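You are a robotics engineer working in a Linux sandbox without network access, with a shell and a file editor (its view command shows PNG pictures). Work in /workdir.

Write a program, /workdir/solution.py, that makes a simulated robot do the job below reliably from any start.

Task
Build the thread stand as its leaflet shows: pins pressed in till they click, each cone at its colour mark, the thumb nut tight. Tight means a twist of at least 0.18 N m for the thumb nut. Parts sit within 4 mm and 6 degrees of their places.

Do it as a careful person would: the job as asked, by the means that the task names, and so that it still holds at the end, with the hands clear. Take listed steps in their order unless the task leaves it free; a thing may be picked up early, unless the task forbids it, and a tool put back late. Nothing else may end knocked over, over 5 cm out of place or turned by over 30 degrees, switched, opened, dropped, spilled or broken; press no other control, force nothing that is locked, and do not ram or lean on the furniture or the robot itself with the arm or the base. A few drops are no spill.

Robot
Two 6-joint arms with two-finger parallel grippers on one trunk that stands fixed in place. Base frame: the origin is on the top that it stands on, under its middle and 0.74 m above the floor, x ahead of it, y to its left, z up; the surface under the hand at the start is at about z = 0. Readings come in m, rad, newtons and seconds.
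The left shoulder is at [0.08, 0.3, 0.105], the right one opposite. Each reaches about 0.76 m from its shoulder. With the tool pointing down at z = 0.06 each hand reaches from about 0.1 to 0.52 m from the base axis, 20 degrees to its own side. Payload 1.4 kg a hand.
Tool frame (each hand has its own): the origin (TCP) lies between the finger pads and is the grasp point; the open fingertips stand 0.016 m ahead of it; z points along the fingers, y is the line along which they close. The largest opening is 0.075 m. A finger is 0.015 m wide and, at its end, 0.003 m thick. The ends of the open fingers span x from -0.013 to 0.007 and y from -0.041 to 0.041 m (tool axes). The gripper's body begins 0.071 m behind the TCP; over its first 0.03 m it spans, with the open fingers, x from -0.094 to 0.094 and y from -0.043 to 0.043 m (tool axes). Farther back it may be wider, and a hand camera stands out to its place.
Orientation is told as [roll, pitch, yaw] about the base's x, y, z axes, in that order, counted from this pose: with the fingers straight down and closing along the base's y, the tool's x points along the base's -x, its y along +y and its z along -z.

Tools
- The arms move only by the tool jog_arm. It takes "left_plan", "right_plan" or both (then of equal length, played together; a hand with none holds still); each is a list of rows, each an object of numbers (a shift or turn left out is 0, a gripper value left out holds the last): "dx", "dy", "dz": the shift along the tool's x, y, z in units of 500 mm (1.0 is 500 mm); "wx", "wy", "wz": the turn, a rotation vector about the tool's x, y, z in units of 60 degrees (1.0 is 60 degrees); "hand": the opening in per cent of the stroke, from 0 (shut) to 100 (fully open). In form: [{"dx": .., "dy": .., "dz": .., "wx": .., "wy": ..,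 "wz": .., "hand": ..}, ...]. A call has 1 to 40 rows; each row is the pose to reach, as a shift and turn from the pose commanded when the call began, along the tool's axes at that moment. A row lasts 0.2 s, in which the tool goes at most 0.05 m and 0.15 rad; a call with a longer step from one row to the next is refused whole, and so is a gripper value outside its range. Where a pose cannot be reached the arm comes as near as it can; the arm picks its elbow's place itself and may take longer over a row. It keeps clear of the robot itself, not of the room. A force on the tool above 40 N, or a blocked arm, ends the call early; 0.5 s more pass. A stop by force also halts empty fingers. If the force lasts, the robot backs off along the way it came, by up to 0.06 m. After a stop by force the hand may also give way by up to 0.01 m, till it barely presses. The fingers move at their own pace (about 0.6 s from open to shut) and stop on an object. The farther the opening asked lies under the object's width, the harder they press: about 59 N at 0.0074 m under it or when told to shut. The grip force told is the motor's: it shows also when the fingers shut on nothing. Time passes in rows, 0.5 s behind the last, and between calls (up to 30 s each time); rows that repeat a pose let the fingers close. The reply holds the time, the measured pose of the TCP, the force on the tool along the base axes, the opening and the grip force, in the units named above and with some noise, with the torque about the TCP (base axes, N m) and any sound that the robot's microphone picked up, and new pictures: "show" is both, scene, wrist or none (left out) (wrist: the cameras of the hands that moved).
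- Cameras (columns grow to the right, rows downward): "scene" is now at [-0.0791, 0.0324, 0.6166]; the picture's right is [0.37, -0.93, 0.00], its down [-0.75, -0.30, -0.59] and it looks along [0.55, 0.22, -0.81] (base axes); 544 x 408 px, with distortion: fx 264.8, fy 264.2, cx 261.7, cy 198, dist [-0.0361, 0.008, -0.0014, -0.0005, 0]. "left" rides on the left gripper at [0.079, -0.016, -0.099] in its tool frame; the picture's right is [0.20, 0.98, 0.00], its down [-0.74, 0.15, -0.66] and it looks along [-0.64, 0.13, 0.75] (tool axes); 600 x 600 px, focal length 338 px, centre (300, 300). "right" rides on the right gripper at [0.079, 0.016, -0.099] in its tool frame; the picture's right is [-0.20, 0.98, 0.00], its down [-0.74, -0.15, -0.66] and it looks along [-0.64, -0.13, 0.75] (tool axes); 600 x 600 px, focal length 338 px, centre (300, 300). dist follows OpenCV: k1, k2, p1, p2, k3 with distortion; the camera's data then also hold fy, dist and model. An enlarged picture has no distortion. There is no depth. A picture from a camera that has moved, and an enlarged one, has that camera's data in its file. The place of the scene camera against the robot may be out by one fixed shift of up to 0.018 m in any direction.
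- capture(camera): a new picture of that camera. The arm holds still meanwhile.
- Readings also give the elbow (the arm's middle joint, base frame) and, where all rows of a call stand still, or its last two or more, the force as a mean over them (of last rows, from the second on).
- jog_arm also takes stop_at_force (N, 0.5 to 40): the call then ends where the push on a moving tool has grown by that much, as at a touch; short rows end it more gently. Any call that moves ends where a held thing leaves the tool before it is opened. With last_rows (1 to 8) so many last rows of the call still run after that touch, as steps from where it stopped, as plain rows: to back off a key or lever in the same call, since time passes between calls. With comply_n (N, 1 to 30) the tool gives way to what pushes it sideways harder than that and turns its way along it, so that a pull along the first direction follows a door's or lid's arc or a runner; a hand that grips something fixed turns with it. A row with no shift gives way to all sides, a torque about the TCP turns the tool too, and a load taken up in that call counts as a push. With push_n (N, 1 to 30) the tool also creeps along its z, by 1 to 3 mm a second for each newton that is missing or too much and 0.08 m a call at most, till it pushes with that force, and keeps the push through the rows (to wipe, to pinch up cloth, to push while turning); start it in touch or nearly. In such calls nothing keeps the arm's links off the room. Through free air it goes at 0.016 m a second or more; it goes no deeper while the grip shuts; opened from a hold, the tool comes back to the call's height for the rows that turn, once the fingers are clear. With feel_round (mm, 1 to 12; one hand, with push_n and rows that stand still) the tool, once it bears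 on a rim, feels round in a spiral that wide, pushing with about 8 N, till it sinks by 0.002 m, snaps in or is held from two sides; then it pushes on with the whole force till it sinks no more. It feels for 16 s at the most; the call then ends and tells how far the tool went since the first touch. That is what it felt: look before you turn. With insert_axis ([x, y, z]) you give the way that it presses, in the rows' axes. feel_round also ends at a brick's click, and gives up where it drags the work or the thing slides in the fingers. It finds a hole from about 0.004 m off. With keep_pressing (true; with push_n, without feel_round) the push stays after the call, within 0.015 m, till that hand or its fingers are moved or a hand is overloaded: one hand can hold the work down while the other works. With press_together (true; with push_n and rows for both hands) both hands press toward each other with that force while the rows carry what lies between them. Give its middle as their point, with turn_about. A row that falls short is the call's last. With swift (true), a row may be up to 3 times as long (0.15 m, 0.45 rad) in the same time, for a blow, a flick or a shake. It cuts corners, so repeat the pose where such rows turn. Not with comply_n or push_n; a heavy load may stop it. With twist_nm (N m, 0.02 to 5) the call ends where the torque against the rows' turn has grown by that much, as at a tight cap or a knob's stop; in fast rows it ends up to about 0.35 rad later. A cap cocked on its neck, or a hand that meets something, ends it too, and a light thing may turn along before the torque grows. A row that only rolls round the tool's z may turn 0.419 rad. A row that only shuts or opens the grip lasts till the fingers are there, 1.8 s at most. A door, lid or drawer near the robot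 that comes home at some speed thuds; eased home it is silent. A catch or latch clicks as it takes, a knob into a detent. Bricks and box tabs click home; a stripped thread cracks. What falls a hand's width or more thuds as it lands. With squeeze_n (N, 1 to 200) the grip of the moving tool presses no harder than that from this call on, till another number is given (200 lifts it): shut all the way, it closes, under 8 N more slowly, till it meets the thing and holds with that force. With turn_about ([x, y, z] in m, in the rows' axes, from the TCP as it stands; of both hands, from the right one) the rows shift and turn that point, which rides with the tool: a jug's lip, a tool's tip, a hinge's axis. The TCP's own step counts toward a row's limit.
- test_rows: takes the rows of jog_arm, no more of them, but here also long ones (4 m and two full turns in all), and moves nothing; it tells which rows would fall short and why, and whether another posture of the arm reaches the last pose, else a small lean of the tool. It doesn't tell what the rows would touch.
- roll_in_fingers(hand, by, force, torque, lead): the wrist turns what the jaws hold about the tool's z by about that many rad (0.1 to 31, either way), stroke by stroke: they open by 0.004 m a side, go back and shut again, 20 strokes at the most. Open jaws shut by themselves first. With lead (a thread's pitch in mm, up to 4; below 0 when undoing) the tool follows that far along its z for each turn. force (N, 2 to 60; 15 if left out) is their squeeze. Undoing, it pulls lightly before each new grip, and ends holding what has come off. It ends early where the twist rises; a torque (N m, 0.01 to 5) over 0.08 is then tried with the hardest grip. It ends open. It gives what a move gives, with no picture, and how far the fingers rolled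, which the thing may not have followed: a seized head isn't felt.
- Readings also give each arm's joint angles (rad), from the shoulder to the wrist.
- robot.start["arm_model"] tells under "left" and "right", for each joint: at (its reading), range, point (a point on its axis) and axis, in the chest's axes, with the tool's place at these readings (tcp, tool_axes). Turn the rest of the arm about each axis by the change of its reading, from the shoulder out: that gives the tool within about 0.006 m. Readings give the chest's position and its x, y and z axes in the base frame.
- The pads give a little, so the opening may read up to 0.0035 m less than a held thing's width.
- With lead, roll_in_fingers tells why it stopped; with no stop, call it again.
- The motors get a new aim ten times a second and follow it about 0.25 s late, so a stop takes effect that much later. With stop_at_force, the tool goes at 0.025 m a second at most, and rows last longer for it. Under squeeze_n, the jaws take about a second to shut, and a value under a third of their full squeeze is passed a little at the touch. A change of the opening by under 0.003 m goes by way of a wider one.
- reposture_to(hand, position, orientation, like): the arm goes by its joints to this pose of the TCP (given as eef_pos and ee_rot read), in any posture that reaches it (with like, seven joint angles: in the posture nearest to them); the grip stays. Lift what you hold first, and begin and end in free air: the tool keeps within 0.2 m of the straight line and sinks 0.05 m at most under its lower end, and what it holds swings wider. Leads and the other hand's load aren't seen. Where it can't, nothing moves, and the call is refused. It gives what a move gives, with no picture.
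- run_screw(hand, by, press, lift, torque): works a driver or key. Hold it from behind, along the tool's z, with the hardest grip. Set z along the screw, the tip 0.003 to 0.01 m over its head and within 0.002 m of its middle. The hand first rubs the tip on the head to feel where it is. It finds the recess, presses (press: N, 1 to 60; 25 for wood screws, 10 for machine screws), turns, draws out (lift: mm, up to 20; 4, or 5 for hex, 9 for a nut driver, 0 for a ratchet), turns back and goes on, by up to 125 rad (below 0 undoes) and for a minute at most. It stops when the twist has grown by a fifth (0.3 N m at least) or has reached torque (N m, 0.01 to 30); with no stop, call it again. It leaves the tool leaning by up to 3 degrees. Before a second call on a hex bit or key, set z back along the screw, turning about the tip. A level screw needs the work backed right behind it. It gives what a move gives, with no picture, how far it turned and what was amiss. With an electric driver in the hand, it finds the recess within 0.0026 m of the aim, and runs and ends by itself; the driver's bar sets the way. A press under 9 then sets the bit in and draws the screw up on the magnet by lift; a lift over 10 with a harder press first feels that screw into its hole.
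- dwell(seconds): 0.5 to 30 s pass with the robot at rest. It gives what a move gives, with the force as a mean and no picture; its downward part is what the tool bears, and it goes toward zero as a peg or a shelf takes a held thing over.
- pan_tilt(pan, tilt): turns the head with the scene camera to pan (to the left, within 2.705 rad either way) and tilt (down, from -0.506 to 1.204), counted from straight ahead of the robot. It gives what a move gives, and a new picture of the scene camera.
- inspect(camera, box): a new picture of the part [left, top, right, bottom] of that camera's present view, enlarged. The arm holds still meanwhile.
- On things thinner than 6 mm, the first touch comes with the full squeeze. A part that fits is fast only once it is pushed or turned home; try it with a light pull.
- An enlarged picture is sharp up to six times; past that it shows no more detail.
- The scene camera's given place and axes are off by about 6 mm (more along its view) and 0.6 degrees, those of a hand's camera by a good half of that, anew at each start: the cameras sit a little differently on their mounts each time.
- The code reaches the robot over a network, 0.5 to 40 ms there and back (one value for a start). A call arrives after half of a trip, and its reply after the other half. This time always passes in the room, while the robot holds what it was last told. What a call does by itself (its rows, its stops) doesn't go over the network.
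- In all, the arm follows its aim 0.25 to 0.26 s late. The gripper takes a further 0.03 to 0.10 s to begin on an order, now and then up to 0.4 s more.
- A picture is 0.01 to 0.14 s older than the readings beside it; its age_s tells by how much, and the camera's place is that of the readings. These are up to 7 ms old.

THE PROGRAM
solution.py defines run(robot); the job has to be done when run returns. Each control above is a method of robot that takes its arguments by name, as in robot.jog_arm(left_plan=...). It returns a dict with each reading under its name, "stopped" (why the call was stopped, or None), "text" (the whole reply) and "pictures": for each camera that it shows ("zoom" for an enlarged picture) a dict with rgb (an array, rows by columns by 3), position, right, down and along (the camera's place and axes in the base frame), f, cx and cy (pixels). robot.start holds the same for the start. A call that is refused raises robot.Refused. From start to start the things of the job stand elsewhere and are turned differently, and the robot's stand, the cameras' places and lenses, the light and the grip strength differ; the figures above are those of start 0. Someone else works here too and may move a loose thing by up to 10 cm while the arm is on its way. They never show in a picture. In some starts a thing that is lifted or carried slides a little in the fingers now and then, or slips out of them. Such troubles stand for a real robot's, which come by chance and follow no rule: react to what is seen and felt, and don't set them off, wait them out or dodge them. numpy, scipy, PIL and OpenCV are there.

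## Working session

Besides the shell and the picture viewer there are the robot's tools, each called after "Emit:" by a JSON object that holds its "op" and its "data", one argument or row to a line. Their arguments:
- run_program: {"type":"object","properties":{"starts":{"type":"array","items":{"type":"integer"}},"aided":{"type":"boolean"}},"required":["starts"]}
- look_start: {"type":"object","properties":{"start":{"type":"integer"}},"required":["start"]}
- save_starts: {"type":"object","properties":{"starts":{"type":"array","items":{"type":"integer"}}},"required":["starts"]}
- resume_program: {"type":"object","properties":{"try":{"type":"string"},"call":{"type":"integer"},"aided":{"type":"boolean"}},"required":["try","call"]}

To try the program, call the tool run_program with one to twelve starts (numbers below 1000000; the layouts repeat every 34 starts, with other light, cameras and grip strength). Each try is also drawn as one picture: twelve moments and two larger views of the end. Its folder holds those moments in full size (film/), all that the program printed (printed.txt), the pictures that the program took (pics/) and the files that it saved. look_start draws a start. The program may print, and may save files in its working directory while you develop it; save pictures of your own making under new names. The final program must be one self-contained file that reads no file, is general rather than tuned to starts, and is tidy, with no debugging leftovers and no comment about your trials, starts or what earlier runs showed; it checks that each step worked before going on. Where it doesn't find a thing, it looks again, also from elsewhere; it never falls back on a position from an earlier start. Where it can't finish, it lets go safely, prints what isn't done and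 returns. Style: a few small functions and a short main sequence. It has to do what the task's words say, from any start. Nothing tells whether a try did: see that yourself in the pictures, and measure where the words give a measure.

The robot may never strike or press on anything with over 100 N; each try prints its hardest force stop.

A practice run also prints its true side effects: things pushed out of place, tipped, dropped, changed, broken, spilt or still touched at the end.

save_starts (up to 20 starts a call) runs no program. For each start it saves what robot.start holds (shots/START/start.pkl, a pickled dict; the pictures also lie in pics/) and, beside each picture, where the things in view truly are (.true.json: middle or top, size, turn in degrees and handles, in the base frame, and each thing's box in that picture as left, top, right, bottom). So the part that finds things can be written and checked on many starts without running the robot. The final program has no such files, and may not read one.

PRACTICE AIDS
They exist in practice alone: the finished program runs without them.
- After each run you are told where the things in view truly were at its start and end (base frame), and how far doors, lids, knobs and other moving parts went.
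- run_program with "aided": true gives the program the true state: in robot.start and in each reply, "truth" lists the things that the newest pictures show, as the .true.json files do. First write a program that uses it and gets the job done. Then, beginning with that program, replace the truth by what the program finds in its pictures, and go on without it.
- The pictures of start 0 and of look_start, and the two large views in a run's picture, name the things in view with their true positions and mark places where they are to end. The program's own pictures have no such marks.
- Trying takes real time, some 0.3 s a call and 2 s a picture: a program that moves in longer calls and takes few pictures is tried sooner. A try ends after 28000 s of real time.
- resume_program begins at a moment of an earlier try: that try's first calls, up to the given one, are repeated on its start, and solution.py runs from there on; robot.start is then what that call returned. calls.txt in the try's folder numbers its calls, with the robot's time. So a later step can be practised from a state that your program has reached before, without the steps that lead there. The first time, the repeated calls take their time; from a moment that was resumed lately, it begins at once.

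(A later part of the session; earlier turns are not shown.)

```bash
cd /workdir && cat src/55_finding.py
```

```text
# ---------------------------------------------------------------- finding things

# Hue (degrees) and its leeway, the range of saturation, and the range of brightness against the table's.
PAINT = {"yellow": (48, 12, 0.62, 1, 0.3, 9), "green": (130, 35, 0.4, 1, 0.12, 9), "red": (356, 13, 0.55, 1, 0.2, 9),
         "blue": (225, 20, 0.45, 1, 0.2, 9), "holder": (0, 180, 0, 0.6, 0, 0.45), "bar": (0, 180, 0, 0.6, 0, 0.5),
         "dish": (0, 180, 0, 0.3, 0.7, 9), "nut": (36, 12, 0.68, 1, 0.2, 9), "wood": (31, 14, 0.3, 0.75, 0.4, 9),
         "base": (225, 50, 0.08, 0.45, 0.35, 0.95), "table": (0, 180, 0, 0.22, 0.5, 9),
         "pin": (0, 180, 0, 1, 0, 9), "mast": (0, 180, 0, 1, 0, 9)}
CELL = 0.004
GRID = np.moveaxis(np.mgrid[0.02:0.62:CELL, -0.95:0.95:CELL, 0:1][..., 0], 0, -1)


def painted(hsv, paint):
    hue, leeway_, low, high, dim, bright = PAINT[paint]
    return ((abs(wrap(hsv[..., 0] - hue, 360)) <= leeway_) & (hsv[..., 1] >= low) & (hsv[..., 1] <= high)
            & (hsv[..., 2] >= dim) & (hsv[..., 2] <= bright))


def top_view(world, views, height, *but):
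    """The colours of the work area as seen from above, right for things at this height; NaN where it is hidden."""
    points = GRID.reshape(-1, 3) + height * UP
    hsv, off_centre = np.full(points.shape, np.nan), np.full(len(points), np.inf)
    for view in views:
        pixels = view.pixels(carry(inv(world.belief.camera(view)), points))
        off = norm(pixels - view.centre, axis=1)
        better = world.in_sight(view, *but)(points) & (off < off_centre)
        hsv[better], off_centre[better] = view.colours(pixels[better]), off[better]
    return hsv.reshape(GRID.shape)


def best_stamp(layers, yaws):
    """The level pose at which oblongs (mask, weight, x, y, half x, half y; mm) cover most of their masks."""
    offsets = np.moveaxis(np.mgrid[-55:56, -55:56], 0, -1) * CELL / MM
    best = (-np.inf, None)
    for yaw in yaws:
        local, score = offsets @ turn(2, yaw)[:2, :2], 0
        for mask, weight, *oblong in layers:
            stamp = (abs(local - oblong[:2]) <= oblong[2:]).all(-1).astype("f4")
            score += weight * cv2.filter2D(mask.astype("f4"), -1, stamp / stamp.sum(), borderType=cv2.BORDER_CONSTANT)
        if score.max() > best[0]:
            best = (score.max(), pose(GRID.reshape(-1, 3)[score.argmax()], turn(2, yaw)))
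    return best[1]


def find_slab(world, views, part):
    """Finds the base or one of the two wooden boards."""
    hsv = top_view(world, views, 0.016, part)
    wood = painted(hsv, "wood") & (ground(world, GRID) == 0)
    if part.kind == "base":
        marks = np.any([painted(hsv, colour) for colour in THREAD], axis=0) & ~wood
        layers = [(marks, 0.25, x / MM, MARK_Y / MM, 18, 8) for x in HOLES]
        layers += [(painted(hsv, "base"), 1, 0, 8, 160, 40), (marks, -1, 0, 8, 160, 40)]
        T = best_stamp(layers, np.arange(0, 360, 4) * DEG)
    elif part.kind == "rack":
        T = best_stamp([(wood, 1, 0, 0, 145, 125), (painted(hsv, "bar"), 0.4, 0, 102, 140, 9)], np.arange(-6, 7, 2) * DEG)
    else:
        T = best_stamp([(wood, 1, 0, 0, 130, 125), (painted(hsv, "table"), -1, 0, 0, 130, 125)], np.arange(-6, 7, 2) * DEG)
    return confirm(world, views, world.add(part, T, [9, 9, 0.05, 0.02, 0.02, 2]), 0.55)


def confirm(world, views, part, least_share):
    """Keeps a newly entered part only if a view shows it there."""
    if max([world.measure(view, part, least_share=least_share) or 0 for view in views]) >= least_share:
        return True
    world.lose(part)
    return False


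def stances(part):
    """The poses in which a part may rest on a level plane, with its middle over the origin."""
    lying = {"cone": 94, "holder": 100, "pin": 91.5, "mast": 90, "nut": 90}
    yaws = turn(2, np.arange(0, 360, 18 if part.size < 0.07 else 6) * DEG)
    turns = list(yaws[:30]) if part.kind == "bar" else [] if part.kind in ("pin", "mast") else [np.eye(3)]
    if part.kind in lying:
        turns += list(yaws @ turn(0, lying[part.kind] * DEG))
    if part.kind in ("dish", "holder", "nut"):
        turns += [DOWN] + list(yaws[::2] @ turn(0, (20 if part.kind == "dish" else 30) * DEG))
    poses = pose(R=np.array(turns)) @ pose(-part.middle)
    return shifted(poses, -np.outer((carry(poses, part.balls[:, :3])[..., 2] - part.balls[:, 3]).min(1), UP))


def ground(world, places):
    """The height of the table, a board or the base under places."""
    heights = np.zeros(places.shape[:-1])
    for kind, top in (("board", BOARD_TOP), ("rack", RACK_TOP), ("base", BASE_TOP)):
        for slab in world.all(kind):
            heights[distance(places * [1, 1, 0] + 0.002 * UP, placed(slab.solids, world.where(slab))) < 0] = top
    return heights


def may_show(view, part, pixels, scale):
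    """Which pixels have a part's colour, and edges around them; scale is in pixels a metre."""
    def around(mask, size):
        return view.at(cv2.blur(mask.astype("f4"), (int(size * scale) + 1,) * 2), pixels)

    coloured, edges = painted(view.hsv, part.colour or part.kind), np.hypot(*np.gradient(view.tones(1)[..., 1])) > 0.025
    if part.kind in ("dish", "pin", "mast"):
        return (around(coloured, 0.03) > 0.7) & (around(edges, 0.02) > 0.04) & (around(edges, 0.05) > 0.06)
    return (around(coloured, 0.015) > 0.6) & (around(coloured, 0.1) < 0.7)


def guesses(world, view, part, near):
    """Poses at which a view may show a part, each with a score."""
    camera, in_sight, resting = world.belief.camera(view), world.in_sight(view), stances(part)
    places = GRID.reshape(-1, 3).copy()
    places = places if near is None else places[norm(places[:, :2] - near[:2], axis=1) < 0.8 * part.size]
    places[:, 2] = ground(world, places) + point(resting[0], part.middle)[2]
    places = places[in_sight(places)]
    local = carry(inv(camera), places)
    likely = may_show(view, part, view.pixels(local), view.f / np.median(np.r_[local[:, 2], 0.5]))
    places, found = places[likely], []
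    patches = np.unique((places[:, :2] // 0.06) @ [100, 1], return_inverse=True)[1]
    for patch in (places[patches == k] for k in np.unique(patches)):
        reach, rays, tried = 0.0022 * view.f / norm(patch[0] - camera[:3, 3]), patch - camera[:3, 3], []
        for stance in resting:
            rise = point(stance, part.middle)[2]
            middles = patch + rays * (rise - point(resting[0], part.middle)[2]) / rays[:, 2:]
            middles += rays * (ground(world, middles) + rise - middles[:, 2])[:, None] / rays[:, 2:]
            poses = shifted(stance, middles - rise * UP)
            T = inv(camera) @ poses[len(poses) // 2]
            rows = part.edges(inv(T)[:3, 3])
            rows = rows[::len(rows) // 60 + 1]
            scores = edge_scores(view, rows, traced(view, T, rows)[1], inv(camera) @ poses, reach)
            tried.append((scores.max(), poses[scores.argmax()]))
        found.append(sorted(tried, key=lambda each: -each[0])[:3] + tried[:1])
    return found


def judged(world, view, part, T):
    """Fits a part that is guessed at T to a view. Gives how well edges and colour then match, and the fitted pose."""
    camera, in_sight = world.belief.camera(view), world.in_sight(view)

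    def edges_at(seen):
        rows = part.edges(inv(seen)[:3, 3])
        return rows[in_sight(carry(camera @ seen, rows[:, :3]))]

    fit = fit_edges(view, edges_at, inv(camera) @ T, spread(resting_doubt(T), pose(part.middle, T[:3, :3].T)))
    if fit is None:
        return 0, T
    eye = inv(fit.pose)[:3, 3]
    if part.kind == "dish" and abs(unit(eye)[2]) < 0.45:
        return 0, T
    match = fit.share * min(1, len(edges_at(fit.pose)) / len(part.edges(eye)) / 2 + 0.55)
    outline = KINDS[part.kind][0](eye, part.colour)[0]
    outline = outline[in_sight(carry(camera @ fit.pose, outline[:, :3]))]
    if part.kind in ("cone", "holder", "nut", "bar") and len(outline):
        pixels, normals = traced(view, fit.pose, outline)
        inside, outside = (painted(view.colours(pixels + side * normals * view.f / fit.pose[2, 3]), part.colour or part.kind)
                           for side in (0.003, -0.003))
        match *= min(1, 0.2 + inside.mean()) * (1 - 0.5 * outside.mean())
    return match, camera @ fit.pose


def resting_doubt(T):
    return [5, 5, 1, 1.5, 1.5, 5] if abs(T[2, 2]) > 0.99 else [6, 6, 6, 7, 7, 8]


def matches(world, views, part, count, near=None):
    """The best places of a part in some views: how well each matches, the pose there, and the view."""
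    found, fitted = [(each[0][0], view, each) for view in views for each in guesses(world, view, part, near)], []
    for _, view, each in sorted(found, key=lambda entry: -entry[0])[:count]:
        place = point(each[0][1], part.middle)
        if near is not None or not any(match > 0.9 and norm(point(T, part.middle) - place) < 0.02 for match, T, _ in fitted):
            fits = [judged(world, view, part, T) for _, T in each]
            fitted.append(max(((match + 0.2 * (tilt(T) < 0.1), T, view) for match, T in fits), key=lambda fit: fit[0]))
    return sorted(fitted, key=lambda entry: -entry[0])


def settle(world, part):
    """Takes in that a loose part touches the ground, unless it plainly lies on something else."""
    def lowest():
        centres = carry(world.where(part), part.balls[:, :3])
        return pose(UP * (centres[:, 2] - part.balls[:, 3] - under).min())

    under = ground(world, carry(world.where(part), part.balls[:, :3]))
    T, H = world.belief.linearise(lowest, part)
    if abs(T[2, 3]) < 0.007:
        world.belief.update(H[2:3], -T[2:3, 3], np.eye(1) / 0.0008 ** 2)


def find_loose(world, views, parts):
    """Finds some parts that look alike, as far as the views show them, and takes a close look at each."""
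    model, parts, checked = parts[0], list(parts), []
    for match, T, view in matches(world, views, model, 6 + 5 * len(parts)):
        place = point(T, model.middle)
        if parts and match > 0.5 and distance(place, world.solids()) > 0.002 and all(norm(place - at) > 0.015 for at in checked):
            checked.append(place)
            close = world.look(view.name, place, model.size + 0.05)
            for other in world.parts:
                if distance(place, placed(other.solids, world.where(other))) < 0.03:
                    world.measure(close, other, least_share=0.7)
            for match, T, _ in matches(world, [close], model, 3, place)[:1]:
                doubt = np.multiply(resting_doubt(T), [3, 3, 1, 1, 1, 1])
                if match > 0.66 and confirm(world, [close], world.add(parts[-1], T, doubt), 0.6):
                    settle(world, parts.pop())


def find_at(world, views, name, carrier, T, doubt, least_share):
    """Looks whether a missing part of this name sits at a place on another."""
    part, there = next((part for part in missing(world) if part.name == name), None), world.where(carrier) @ T
    if part and all(norm((world.where(other) - there)[:3, 3]) > 0.02 for other in world.all(part.kind)):
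        if confirm(world, views, world.add(part, T, doubt, carrier), least_share) and world.belief.own(part)[2, 3] < T[2, 3] - 0.004:
            world.lose(part)


def missing(world):
    return [part for part in world.kit if part not in world.parts]


def find(world, views):
    """Finds the parts that are not known, as far as the views show them."""
    for part in missing(world):
        if part.kind not in GRIPS:
            find_slab(world, views, part)
    for rack in world.all("rack"):
        for kind, T in [("pin", pose(place)) for place in RACK_PINS] + [("mast", pose(RACK_MAST, turn(2, np.pi / 2)))]:
            find_at(world, views, kind, rack, T, [0.3, 0.3, 0.3, 0.7, 0.7, 1], 0.5)
        find_at(world, views, "bar", rack, pose(RACK_BAR), [4, 3, 0.3, 0.3, 0.1, 1.5], 0.5)
    for seat in world.seats:
        if seat.visited:
            find_at(world, views, seat.name, seat.support, seat.local, [1, 1, 3, 1.5, 1.5, 3], 0.65)
    for name in dict.fromkeys(part.name for part in missing(world) if part.kind in GRIPS):
        find_loose(world, views, [part for part in missing(world) if part.name == name])


def lookouts(world, hand):
    """Free postures in which a hand's camera looks down at the table, each with the camera's pose."""
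    q = np.array([posture + [swing * SIDE[hand], 0, 0, 0, 0, roll] for posture in (TUCKED, RAISED)
                  for swing in np.arange(-1.6, 1.7, 0.4) for roll in (-1.8, -0.9, 0, 0.9, 1.8)])
    q = q[clearance(world, hand, q, world.solids(hand)) > 0.03]
    return [] if world.arms[hand].load else zip(q, world.belief.tool(hand, q) @ world.mounts[hand])


def framed(world, hand, local):
    """Which points, given in the frame of a hand's camera, lie in its picture clear of the fingers."""
    picture = world.view(hand, world.pictures[hand])
    shares = picture.pixels(local) / picture.size
    return ((shares > 0.08) & (shares < [0.92, 0.45])).all(-1)


def shown(world, hand, camera, spots, solids):
    """Which spots the camera of a hand would show from a pose."""
    good = framed(world, hand, carry(inv(camera), spots))
    good[good] = ~hidden(camera[:3, 3], spots[good], solids, 0.004)
    return good


def watch(world, hand, place, *but):
    """Brings the camera of a free hand to where it sees a place from a new side. Tells whether it can."""
    q = world.random.uniform([-1.4, -0.9, 0.7, -0.2, -0.9, -1.8], [1.4, 0.9, 2.6, 1.4, 0.9, 1.8], (15000, 6))
    q[:, 0] += heading(place - shoulder(hand))
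    cameras = world.belief.tool(hand, q) @ world.mounts[hand]
    spots, rays = place + 0.012 * np.vstack([ring(4) / 2, UP]), cameras[:, :3, 3] - place
    former = unit(np.array([world.camera(name)[:3, 3] for name in ("scene", OTHER[hand])]) - place)
    costs = abs(norm(rays, axis=1) - 0.2) + (unit(rays) @ former.T) ** 2 @ [0.3, 0.1] + q[:, 4:] ** 2 @ [0.1, 0.03]
    likely = (leeway(q) > 0.1) & framed(world, hand, carry(inv(cameras), spots)).all(1)
    busy, screens, solids = world.balls(OTHER[hand], world.joints[OTHER[hand]]), world.solids(*but), world.solids(hand)
    for k in sorted(np.flatnonzero(likely), key=costs.__getitem__):
        if (shown(world, hand, cameras[k], spots, screens).all() and sight_gap(place + rays[k], spots, *busy).min() > 0
                and min(ball_gaps(*world.balls(hand, q[k]), *busy) / 2, clearance(world, hand, q[k:k + 1], solids)[0]) > 0.032):
            with suppress(Failed):
                world.arms[hand].travel(q[k])
                return True
            break
    return False


def take_bearings(world, hand):
    """A whole view of a hand's camera, in which the fingers and the slabs tell how the arm's readings are off."""
    view = world.look(hand)
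    if world.widths[hand] > 0.07:
        world.measure_fingers(view)
    for slab in world.all("base") + world.all("rack") + world.all("board"):
        world.measure(view, slab)
    return view


def overview(world):
    """Looks for the missing parts with the head's camera."""
    park(world)
    views = [world.look("scene", np.array([x, y, 0.03]), 0.2) for y in (0.66, 0.33, 0, -0.33, -0.66) for x in (0.18, 0.45)]
    views += [world.look("scene", seat.at()[:3, 3], 0.15) for seat in world.seats if seat.visited and not seat.filled]
    find(world, views)
    return views


def search(world):
    """Looks for the missing parts with the head's camera, then with the hands' at what has been seen least."""
    views = overview(world) if missing(world) else []
    if not missing(world):
        return
    spots, solids = GRID[::5, ::5].reshape(-1, 3) + 0.025 * UP, world.solids()
    spots = spots[(norm(abs(spots) - shoulder("left"), axis=1) < 0.62) & (distance(spots, solids) > 0.005)]
    around = (spots[:, None] + 0.02 * ring(4)).reshape(-1, 3)
    unseen = np.where(np.any([world.in_sight(view)(around).reshape(-1, 4).all(1) for view in views], axis=0), 0.03, 1)
    unseen *= np.exp(-((spots[:, 1] - np.mean([0] + [world.middle(part)[1] for part in world.parts])) / 0.55) ** 2)
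    posts = [(hand, q, shown(world, hand, camera, spots, solids)) for hand in SIDE for q, camera in lookouts(world, hand)]
    for _ in range(10):
        if missing(world) and posts:
            hand, q, good = posts.pop(np.argmax([unseen @ good for _, _, good in posts]))
            with suppress(Failed):
                use(world, hand).travel(q)
                find(world, [take_bearings(world, hand)])
                unseen[good] *= 0.03
```

```bash
cd /workdir && cat src/60_handling.py src/70_fitting.py
```

```text
# ---------------------------------------------------------------- taking parts

def lost(world, part):
    """Strikes a part from those that are known, and gives the failure to raise."""
    if part.parent in SIDE:
        world.add(part, world.where(part), [20] * 6)
    world.lose(part)
    return Failed(f"the {part.name} is not where it was")


def straying(world, part):
    """Covariance of a move that a part may have made unseen: in the fingers, in its seat or over the table."""
    if part.parent in SIDE:
        return spread([4, 0.4, 4, 1, 7, 1], inv(world.belief.own(part)) @ pose(PAD))
    if world.base in stack(part.parent):
        return spread([0, 0, 0 if part.fitted else 8, 1.2, 1.2, 1.2])
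    level = pose(part.middle, world.where(part)[:3, :3].T)
    return spread([7, 7, 3, 3, 3, 5] if part.kind in GRIPS else [5, 5, 0, 0, 0, 2], level)


def stack(part):
    """A part after those that carry it."""
    return stack(part.parent) + [part] if isinstance(part, Part) else []


def sight(world, camera, part, beside=None, place=None, radius=None):
    """Measures a part, one beside it and those that carry them in a new picture. Gives the shares of their edges found."""
    view = world.look(camera, world.middle(part) if place is None else place, radius or part.size + 0.035)
    parts = stack(beside) + stack(part.parent)
    parts += [bar for bar in world.all("bar") if bar.parent in parts and bar.fitted and bar is not part] + [part]
    return {each: world.measure(view, each, straying(world, each)) for each in parts}


def seen(world, hand, part):
    """Measures a part with a hand's camera and, unless that shows it well, with the head's."""
    share = sight(world, hand, part)[part] or 0
    if share < 0.65 or part.size > 0.1:
        share = max(share, sight(world, "scene", part)[part] or 0)
    return share >= 0.5


def grasp(world, arm, part, grip, gap):
    """Shuts the fingers on a part, which they centre and square, and checks that they hold it."""
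    T = inv(arm.tool) @ world.where(part)
    arm.shut(SQUEEZE[part.kind])
    if not -0.0055 < arm.width - grip.width < 0.004:
        arm.withdraw(gap + max(grip.width - arm.width, 0))
        raise Failed(f"the fingers missed the {part.name}")
    turns = spins(part, 360)
    errors = six(T @ turns @ grip.pose)
    anchor = nudge(errors[norm(errors[:, 3:], axis=1).argmin()] * [1, 0, 1, 0, 1, 0]) @ inv(grip.pose)
    world.belief.put(part, anchor, [1.5, 0.6, 1.5, 0.8, 2, 0.8], arm.hand, inv(anchor) @ pose(PAD))
    part.astray = part.fitted = False


def check_hold(world, arm, part):
    if arm.width < 0.003:
        raise lost(world, part)


def reach_for(world, arm, part, tool, opening):
    """Brings the open fingers round a part by sight. Tells False if the part is not where the reach was planned for."""
    held = inv(world.where(part)) @ tool
    arm.travel(arm.motors(backed(tool)), opening)
    for _ in range(3):
        if not seen(world, arm.hand, part):
            raise Failed(f"the {part.name} can't be seen") if part.parent in SIDE else lost(world, part)
        goal = world.where(part) @ held
        move = six(inv(tool) @ goal)
        if part.parent not in SIDE and (norm(move[:3]) > 0.008 or norm(move[3:]) > 8 * DEG):
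            return False
        arm.approach(backed(goal, 0.038), backed(goal, 0.02), 0.1)
        if seen(world, arm.hand, part) and norm(arm.miss(backed(world.where(part) @ held, 0.02))) < 0.008:
            arm.slide(world.where(part) @ held, 0.08, learn=False)
            if norm(arm.miss(world.where(part) @ held)) < 0.0035:
                return True
        arm.slide(backed(goal))
    raise Failed(f"the fingers don't get round the {part.name}")


def lift_of(world, part):
    """How far a part must rise to be free, as it may sit on a pin or the mast, or in the socket."""
    low = world.where(part)[:3, 3]
    tops = [point(world.where(spike), 2 * spike.middle) for spike in world.all("pin") + world.all("mast") if spike.fitted]
    tops.append(point(world.where(world.base), SOCKET_TOP * UP))
    return max([LIFT] + [top[2] - low[2] + 0.02 for top in tops if norm((top - low)[:2]) < 0.015])


def ways_to_take(world, part, hand):
    """For each grip: the cost of taking a part with it, the tool's pose, and the gap that the open fingers leave."""
    if part.parent in SIDE:
        return np.array([0 if part.parent == hand else np.inf]), None, None
    ways = [ways_to_hold(world, part, hand, world.where(part), gap, lift_of(world, part)) for gap in (TAKING_GAP, NARROW_GAP)]
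    narrow = ways[1][0] + 2 < ways[0][0]
    return (np.where(narrow, ways[1][0] + 2, ways[0][0]), np.where(narrow[:, None, None], ways[1][1], ways[0][1]),
            np.where(narrow, NARROW_GAP, TAKING_GAP))


def take(world, hand, part, later_costs):
    """Picks a part up with the grip that costs least, now and later."""
    arm = use(world, hand)
    for _ in range(4):
        if part.parent == hand:
            return
        costs, tools, gaps = ways_to_take(world, part, hand)
        best = (costs + later_costs).argmin()
        grip, rise = GRIPS[part.kind][best], lift_of(world, part)
        if not np.isfinite((costs + later_costs)[best]):
            break
        if reach_for(world, arm, part, tools[best], grip.width + gaps[best]):
            grasp(world, arm, part, grip, gaps[best])
            arm.slide(shifted(arm.tool, rise * UP), 0.15, learn=False)
            check_hold(world, arm, part)
            seen(world, hand, part)
            return
    raise Failed(f"found no way to take the {part.name}")


# ---------------------------------------------------------------- changing the grip: by the table, or from hand to hand

def resting_places(world, part, hand, wanted):
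    """Free places for a part, from which a hand can take it with a wanted grip, each with the cost of that."""
    spots = np.random.default_rng(0).permutation(np.mgrid[0.1:0.39:0.02, -0.6:0.61:0.02, 0:1].reshape(3, -1).T)
    spots[:, 2] = ground(world, spots)
    level = (ground(world, spots[:, None] + (part.size + 0.012) * ring(12)) == spots[:, 2:]).all(1)
    room = distance(spots + 0.005 * UP, world.solids(part, *world.all("rack"), *world.all("board")))
    far = norm((spots[:, None] - [shoulder(hand), shoulder(OTHER[hand])])[..., :2], axis=-1)
    merit = np.minimum(room, 0.11) - 0.3 * abs(far - 0.36).mean(1) - 9 * (~level | (room < part.size + 0.02) | (far[:, 0] > 0.58))
    picked = []
    while len(picked) < 8 and merit.max() > -1:
        picked.append(spots[merit.argmax()])
        merit[norm(spots - picked[-1], axis=1) < 0.09] = -9
    flat = [T for T in stances(part) if tilt(T) < 0.1 or abs(tilt(T) - 1.65) < 0.15]
    for poses in ([shifted(flat[0], spot) for spot in picked], [shifted(T, spot) for T in flat[1::len(flat) // 7 + 1] for spot in picked[:4]]):
        yield [(retaking_cost(world, part, T, wanted), T) for T in poses]


def retaking_cost(world, part, T, wanted):
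    return min((ways_to_hold(world, part, hand, T, TAKING_GAP, LIFT, among=GRIPS[part.kind])[0] + wanted[hand]).min()
               if np.isfinite(wanted[hand]).any() else np.inf for hand in SIDE)


def ways_to_put(world, part, hand, places):
    """For each grip: the least cost of putting a part at one of some places, and the tool's pose."""
    costs, tools = zip(*(ways_to_hold(world, part, hand, T, LEAVING_GAP, LIFT) for _, T in places))
    costs = np.array(costs) + [[cost] for cost, _ in places]
    return costs.min(0), np.array(tools)[costs.argmin(0), np.arange(costs.shape[1])]


def put_down(world, arm, part, places):
    costs, tools = ways_to_put(world, part, arm.hand, places)
    if not np.isfinite(costs[0]):
        raise Failed(f"found no place for the {part.name}")
    place = tools[0] @ world.belief.own(part)
    arm.travel(arm.motors(shifted(tools[0], LIFT * UP)))
    check_hold(world, arm, part)
    sight(world, arm.hand, part)
    sight(world, "scene", part)
    tool = place @ inv(world.belief.own(part))
    arm.approach(shifted(tool, 0.03 * UP), shifted(tool, 0.014 * UP), 0.1)
    arm.slide(shifted(tool, -0.003 * UP), 0.06, learn=False)
    check_hold(world, arm, part)
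    world.add(part, place, [4, 4, 1, 1, 1, 5])
    arm.withdraw(LEAVING_GAP)
    if not seen(world, arm.hand, part):
        raise lost(world, part)


def by_table(world, part, hand, wanted):
    """Puts a part where it can be taken with a wanted grip. Tells False if there is no such way."""
    for places in resting_places(world, part, hand, wanted):
        places = [place for place in places if np.isfinite(place[0])]
        costs = ways_to_put(world, part, hand, places)[0] if places else np.inf
        if np.isfinite(costs + ways_to_take(world, part, hand)[0]).any():
            take(world, hand, part, costs)
            put_down(world, world.arms[hand], part, places)
            return True
    return False


def meetings(world, part, hand, wanted):
    """For each grip of the giving hand, the ways to hand a part over: cost, its pose, the taker's grip and tool."""
    random, other = np.random.default_rng(0), OTHER[hand]
    poses = nudge(random.normal([0.26, 0, 0.26, 0, 0, 0], [0.05, 0.07, 0.05, 0.9, 0.9, 0], (3000, 6)))
    poses = poses @ spin(random.uniform(-np.pi, np.pi, 3000)) @ pose(-part.middle)
    points = carry(poses, part.balls[:, :3])
    poses = poses[np.minimum(distance(points, world.solids(part)), points[..., 2]).min(1) > 0.06]

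    def costs_of(side, held):
        return posture_costs(inverse(side, np.array([poses @ held, backed(poses @ held)])), 0.2)

    def balls_of(side, held, width):
        balls = hand_balls(side, width)
        return carry(held, balls[:, :3]), balls[:, 3]

    takers = [(GRIPS[part.kind][k], held, wanted[k] + costs_of(other, held) + 0.4 * tilt(poses) ** 2)
              for k in np.argsort(wanted)[:10] if np.isfinite(wanted[k]) for held in spins(part, 8) @ GRIPS[part.kind][k].pose]
    for grip in choices(world, part, hand):
        giving, giver, ways = costs_of(hand, grip.pose), balls_of(hand, grip.pose, grip.width + LEAVING_GAP / 2), []
        for taking, held, costs in takers:
            gap = min(ball_gaps(*giver, *balls_of(other, held, taking.width + more)) for more in (0, TAKING_GAP))
            ways += [(giving[m] + costs[m] + 0.012 / gap, poses[m], taking, held) for m in np.argsort(giving + costs)[:3]
                     if gap > 0.005 and np.isfinite(giving[m] + costs[m])]
        yield sorted(ways, key=lambda way: way[0])


def by_hand(world, part, hand, wanted):
    """Passes a part to the other hand, which takes it with a wanted grip. Tells False if there is no such way."""
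    giver, taker = world.arms[hand], world.arms[OTHER[hand]]
    costs = np.array([ways[0][0] if ways else np.inf for ways in meetings(world, part, hand, wanted[taker.hand])])
    if not np.isfinite(costs + ways_to_take(world, part, hand)[0]).any():
        return False
    take(world, hand, part, costs)
    for _, T, grip, held in next(meetings(world, part, hand, wanted[taker.hand])):
        q = {hand: giver.motors(T @ inv(world.belief.own(part))), taker.hand: taker.motors(T @ held)}
        (ours, our_radii), (theirs, their_radii) = (world.balls(side, q[side]) for side in q)
        apart = min(ball_gaps(ours[:LINKS], LINK_RADII, theirs, their_radii), ball_gaps(theirs[:LINKS], LINK_RADII, ours, our_radii))
        if min(apart, *(clearance(world, side, q[side][None], world.solids(side, part))[0] for side in q)) > 0.025:
            giver.travel(q[hand])
            check_hold(world, giver, part)
            seen(world, hand, part)
            reach_for(world, taker, part, world.where(part) @ held, grip.width + TAKING_GAP)
            grasp(world, taker, part, grip, TAKING_GAP)
            giver.withdraw(LEAVING_GAP)
            check_hold(world, taker, part)
            seen(world, taker.hand, part)
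            return True
    raise Failed(f"found no place to hand the {part.name} over")


# ---------------------------------------------------------------- fitting parts

# The leaflet's steps: what carries each part, and the heights (mm) on that at which the part first meets it,
# is surely on its way, is let go, and comes to rest.
STEPS = {"pin": ("base", 18, 15.5, 7, 7), "dish": ("pin", 96, 90.5, 12, 12), "holder": ("pin", 96, 90.5, 33, 16),
         "cone": ("pin", 96, 90.5, 16, 16), "mast": ("base", 35, 28, 7, 7), "bar": ("mast", 225, 209, 205, 205),
         "nut": ("mast", 225, 222.5, 219, 219)}
HOVER = 0.028


class Seat:
    """The place of one part on the stand."""

    def __init__(self, world, kind, support, x=0.0, colour=None):
        self.world, self.support, self.name = world, support, Part(kind, colour).name
        heights = np.array(STEPS[kind][1:]) * MM
        self.local, self.visited = pose((x, 0, heights[-1])), False
        self.depth, self.started_at, self.let_go_at = heights[:-1] - heights[-1]

    def at(self, height=0.0):
        return self.world.where(self.support) @ self.local @ pose(height * UP)

    def offset(self, part):
        return (inv(self.at()) @ self.world.where(part))[:3, 3]

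    def holds(self, part):
        T = inv(self.at()) @ self.world.where(part)
        turned = abs(wrap(heading(T[:3, 0]), np.pi)) if part.kind in SPINS else 0
        return norm(point(T, part.middle) - part.middle) < 0.004 and tilt(T) < 5 * DEG and turned < 7 * DEG

    @property
    def filled(self):
        return any(part.fitted and part.name == self.name and norm(self.offset(part)) < 0.02 for part in self.world.parts)

    def ways(self, part, hand, among=None):
        """For each grip: the cost of fitting a part with it, and the tool's pose when it lets go."""
        return ways_to_hold(self.world, part, hand, self.at(self.let_go_at), LEAVING_GAP, self.depth - self.let_go_at + 0.02,
                            self.at(self.depth)[:3, 3], among)


class Fitting:
    """Takes a held part to its seat."""

    def __init__(self, world, part, seat):
        self.world, self.part, self.seat, self.arm = world, part, seat, use(world, part.parent)
        costs, tools = seat.ways(part, self.arm.hand)
        if not np.isfinite(costs[0]):
            raise Failed(f"the {part.name} can't be fitted as it is held")
        self.turned = pose(R=(inv(seat.at()) @ tools[0] @ world.belief.own(part))[:3, :3])
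        self.aside, self.cameras, seat.visited = np.zeros(3), [self.arm.hand, "scene"], True

    def tool_at(self, height):
        return shifted(self.seat.at(height), self.aside) @ self.turned @ inv(self.world.belief.own(self.part))

    @property
    def height(self):
        return self.seat.offset(self.part)[2]

    def look(self):
        """Measures the part and its seat together."""
        check_hold(self.world, self.arm, self.part)
        place = self.seat.at(self.seat.depth)[:3, 3]
        shares = [sight(self.world, camera, self.part, self.seat.support, place, 0.075) for camera in self.cameras]
        on_base = [each[self.world.base] for each in shares if each[self.world.base] is not None]
        if len(on_base) > 1 and max(on_base) < 0.4:
            raise lost(self.world, self.world.base)
        if max(each[self.part] or 0 for each in shares) < 0.45:
            self.part.astray = True
            raise Failed(f"the {self.part.name} has shifted in the fingers")

    def unsettle(self):
        """The pins and the mast have some play, so they may lean another way after a touch."""
        if self.seat.support.fitted:
            self.world.belief.fade(self.seat.support, 1, 0.5 * straying(self.world, self.seat.support))

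    def push(self, force):
        self.arm.push(self.tool_at(self.height - 0.001), -force * UP, self.world.belief.own(self.part)[:3, 3])

    def hover(self):
        heights = self.seat.depth + np.linspace(HOVER, 0.016, 5)
        q = self.world.belief.motors(self.arm.hand, np.array([self.tool_at(height) for height in heights]))
        self.arm.travel(self.arm.motors(self.tool_at(heights[np.minimum(leeway(q), 0.04).argmax()])))
        if self.part.size > 0.1:
            sight(self.world, "scene", self.part, self.seat.support)
        self.look()

    def call_helper(self):
        """Lets the free hand's camera look on."""
        helper, place = OTHER[self.arm.hand], self.seat.at(self.seat.depth + 0.008)[:3, 3]
        if helper not in self.cameras and watch(self.world, helper, place, self.part, self.seat.support):
            self.cameras.append(helper)
            self.look()

    def aim(self):
        """Lines the part up just over its seat, then comes down the same way, and deeper."""
        arm, depth = self.arm, self.seat.depth
        for _ in range(3):
            arm.approach(self.tool_at(depth + 0.019), self.tool_at(depth + 0.008))
            self.look()
            miss = arm.miss(self.tool_at(depth + 0.008), self.world.belief.own(self.part)[:3, 3])
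            if norm(miss * [1, 1, 0.5]) < 0.0025:
                break
        arm.approach(self.tool_at(depth + 0.014), self.tool_at(self.seat.started_at - 0.0035), learn=False)

    def enter(self):
        """Gets the part started on its seat; after a miss it tries a little to one side or another."""
        missed_by = np.zeros(3)
        for misses, aside in enumerate(np.vstack([np.zeros((3, 3)), 0.0012 * ring(4), 0.0024 * ring(6)])):
            if misses == (0 if self.part.kind == "mast" else 2):
                self.call_helper()
            self.aside = aside - 0.0007 * missed_by / max(norm(missed_by), 0.001)
            self.aim()
            if self.height > self.seat.started_at - 0.0015:
                self.push(3)
            self.look()
            if self.height < self.seat.started_at and norm(self.seat.offset(self.part)[:2]) < 0.006:
                self.aside = np.zeros(3)
                return
            missed_by = (self.world.where(self.part) - self.seat.at(self.height))[:3, 3]
            self.arm.slide(shifted(self.arm.tool, (self.seat.depth + 0.018 - self.height) * UP), 0.1, learn=False)
            self.world.belief.fade(self.part, 1, 0.1 * straying(self.world, self.part))
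            self.unsettle()
        raise Failed(f"the {self.part.name} doesn't go on")

    def lower(self):
        """Takes the part down as far as it goes, and a pin on till it clicks."""
        self.arm.heard = ""
        self.arm.slide(self.tool_at(self.seat.let_go_at - 0.001), 0.12, learn=False)
        for force in {"pin": (7, 12, 16, 20), "mast": (4, 8, 12)}.get(self.part.kind, (2, 4)):
            if "snap" in self.arm.heard if self.part.kind == "pin" else self.height < self.seat.let_go_at + 0.002:
                return
            self.push(force)
        if self.part.kind == "pin" and "snap" not in self.arm.heard:
            raise Failed("the pin doesn't click")
        if self.height > max(self.seat.let_go_at + 0.006, self.seat.started_at - 0.015):
            raise Failed(f"the {self.part.name} doesn't go down")

    def let_go(self):
        """Leaves the part and checks that it sits in its place, if need be from two sides. A pin's click has told that."""
        world, part, seat, hand = self.world, self.part, self.seat, self.arm.hand
        world.add(part, seat.local @ self.turned, [1, 1, 0.2 if part.kind == "pin" else 3, 1.5, 1.5, 2], seat.support)
        part.fitted = part.kind == "pin"
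        self.arm.withdraw(LEAVING_GAP)
        self.unsettle()
        found = seen(world, hand, part)
        if not (part.fitted or found and seat.holds(part)):
            if not (watch(world, hand, world.middle(part), part, seat.support) and seen(world, hand, part) or found):
                raise lost(world, part)
            if not seat.holds(part):
                raise Failed(f"the {part.name} doesn't sit in its place")
        part.fitted = True


def fit(world, part, seat):
    fitting = Fitting(world, part, seat)
    fitting.hover()
    fitting.enter()
    fitting.lower()
    fitting.let_go()


# ---------------------------------------------------------------- tightening the nut

PITCH, NUT_HOME, TIGHT = 0.001, 0.213, 0.22


def ways_to_turn(world, nut, hand):
    """For each grip on the nut: the angle of the longest clockwise stroke, and the tool's pose where it begins."""
    turned, solids = world.where(nut) @ spins(nut, 36)[::-1], world.solids(hand, nut)
    home = shifted(turned, (NUT_HOME - nut.anchor[2, 3]) * UP)
    for grip in GRIPS["nut"]:
        costs = sum(hold_costs(world, nut, hand, T @ grip.pose, grip, TAKING_GAP, 0.005, solids) for T in (turned, home))
        counts = np.isfinite(np.cumsum([np.roll(costs, -k)[:16] for k in range(36)], axis=1)).sum(1)
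        yield (counts.max() - 1) * 10 * DEG, turned[counts.argmax()] @ grip.pose, hand


def swing(arm, axis, held, angle, **options):
    """Takes the tool, whose pose in the frame of an axis is held, round that to an angle. Gives the twist it meets."""
    tools = axis @ spin(np.linspace(six(arm.tool @ inv(axis @ held))[5], angle, 12)) @ held
    try:
        arm.follow((arm.world.belief.motors(arm.hand, tools), 0.85), learn=False, **options)
    except Stopped as stop:
        if "torque" not in str(stop):
            raise
        return np.inf
    return arm.twist


def tighten(world):
    """Runs the nut down till two strokes in a row meet a twist that is well over that of a stroke with open fingers."""
    nut, width, hard_strokes = world.all("nut")[0], GRIPS["nut"][0].width, 0
    sweep, tool, hand = max((way for hand in SIDE for way in ways_to_turn(world, nut, hand)), key=lambda way: way[0])
    arm, held = use(world, hand), inv(world.where(nut)) @ tool
    world.belief.doubt(nut, [0.5, 0.5, 2, 0, 0, 0])
    if sweep < 20 * DEG or not reach_for(world, arm, nut, tool, width + TAKING_GAP):
        raise Failed("found no way to turn the nut")
    idle = swing(arm, world.where(nut), held, -sweep)
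    for stroke in range(int(9 * 2 * np.pi / sweep)):
        swing(arm, world.where(nut), held, 0)
        arm.shut(45)
        if abs(arm.width - width) > 0.005:
            arm.withdraw(width + LEAVING_GAP - arm.width)
            raise Failed("the fingers missed the nut")
        twist = swing(arm, world.where(nut), held, -sweep, force=-2 * UP * (stroke < 3), twist_nm=TIGHT + 0.15)
        hard_strokes = hard_strokes + 1 if twist > idle + TIGHT else 0
        nut.anchor[2, 3] = max(nut.anchor[2, 3] - PITCH * sweep / (2 * np.pi), NUT_HOME)
        if hard_strokes == 2:
            arm.withdraw(LEAVING_GAP)
            world.belief.doubt(nut, [0, 0, 2, 0, 0, 0])
            if seen(world, hand, nut) and world.belief.own(nut)[2, 3] > NUT_HOME + 0.003:
                raise Failed("the nut sticks above the bar")
            return
        arm.open(width + 0.02)
    raise Failed("the nut doesn't get tight")


def square_up(world):
    """The nut drags the bar and the mast round within their play. Turns them back till the bar runs along the base."""
    bar = world.all("bar")[0]
    for _ in range(3):
        park(world)
        for part in (bar.parent, bar):
            world.belief.doubt(part, [0, 0, 0, 0.5, 0.5, 2.5])
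        sight(world, "scene", bar)
        skew = wrap(heading((inv(world.where(world.base)) @ world.where(bar))[:3, 0]), np.pi)
        if abs(skew) < 3.5 * DEG:
            return
        ways = [(*way, hand) for hand in SIDE
                for way in zip(*ways_to_hold(world, bar, hand, world.where(bar), TAKING_GAP, 0, among=BAR_ENDS), BAR_ENDS)]
        cost, tool, grip, hand = min(ways, key=lambda way: way[0])
        if np.isfinite(cost) and reach_for(world, world.arms[hand], bar, tool, grip.width + TAKING_GAP):
            arm, T = world.arms[hand], world.where(bar)
            arm.shut(12)
            arm.slide(T @ spin(-0.8 * skew) @ inv(T) @ arm.tool, 0.05, learn=False)
            arm.withdraw(LEAVING_GAP)
    raise Failed("the bar stays askew")
```

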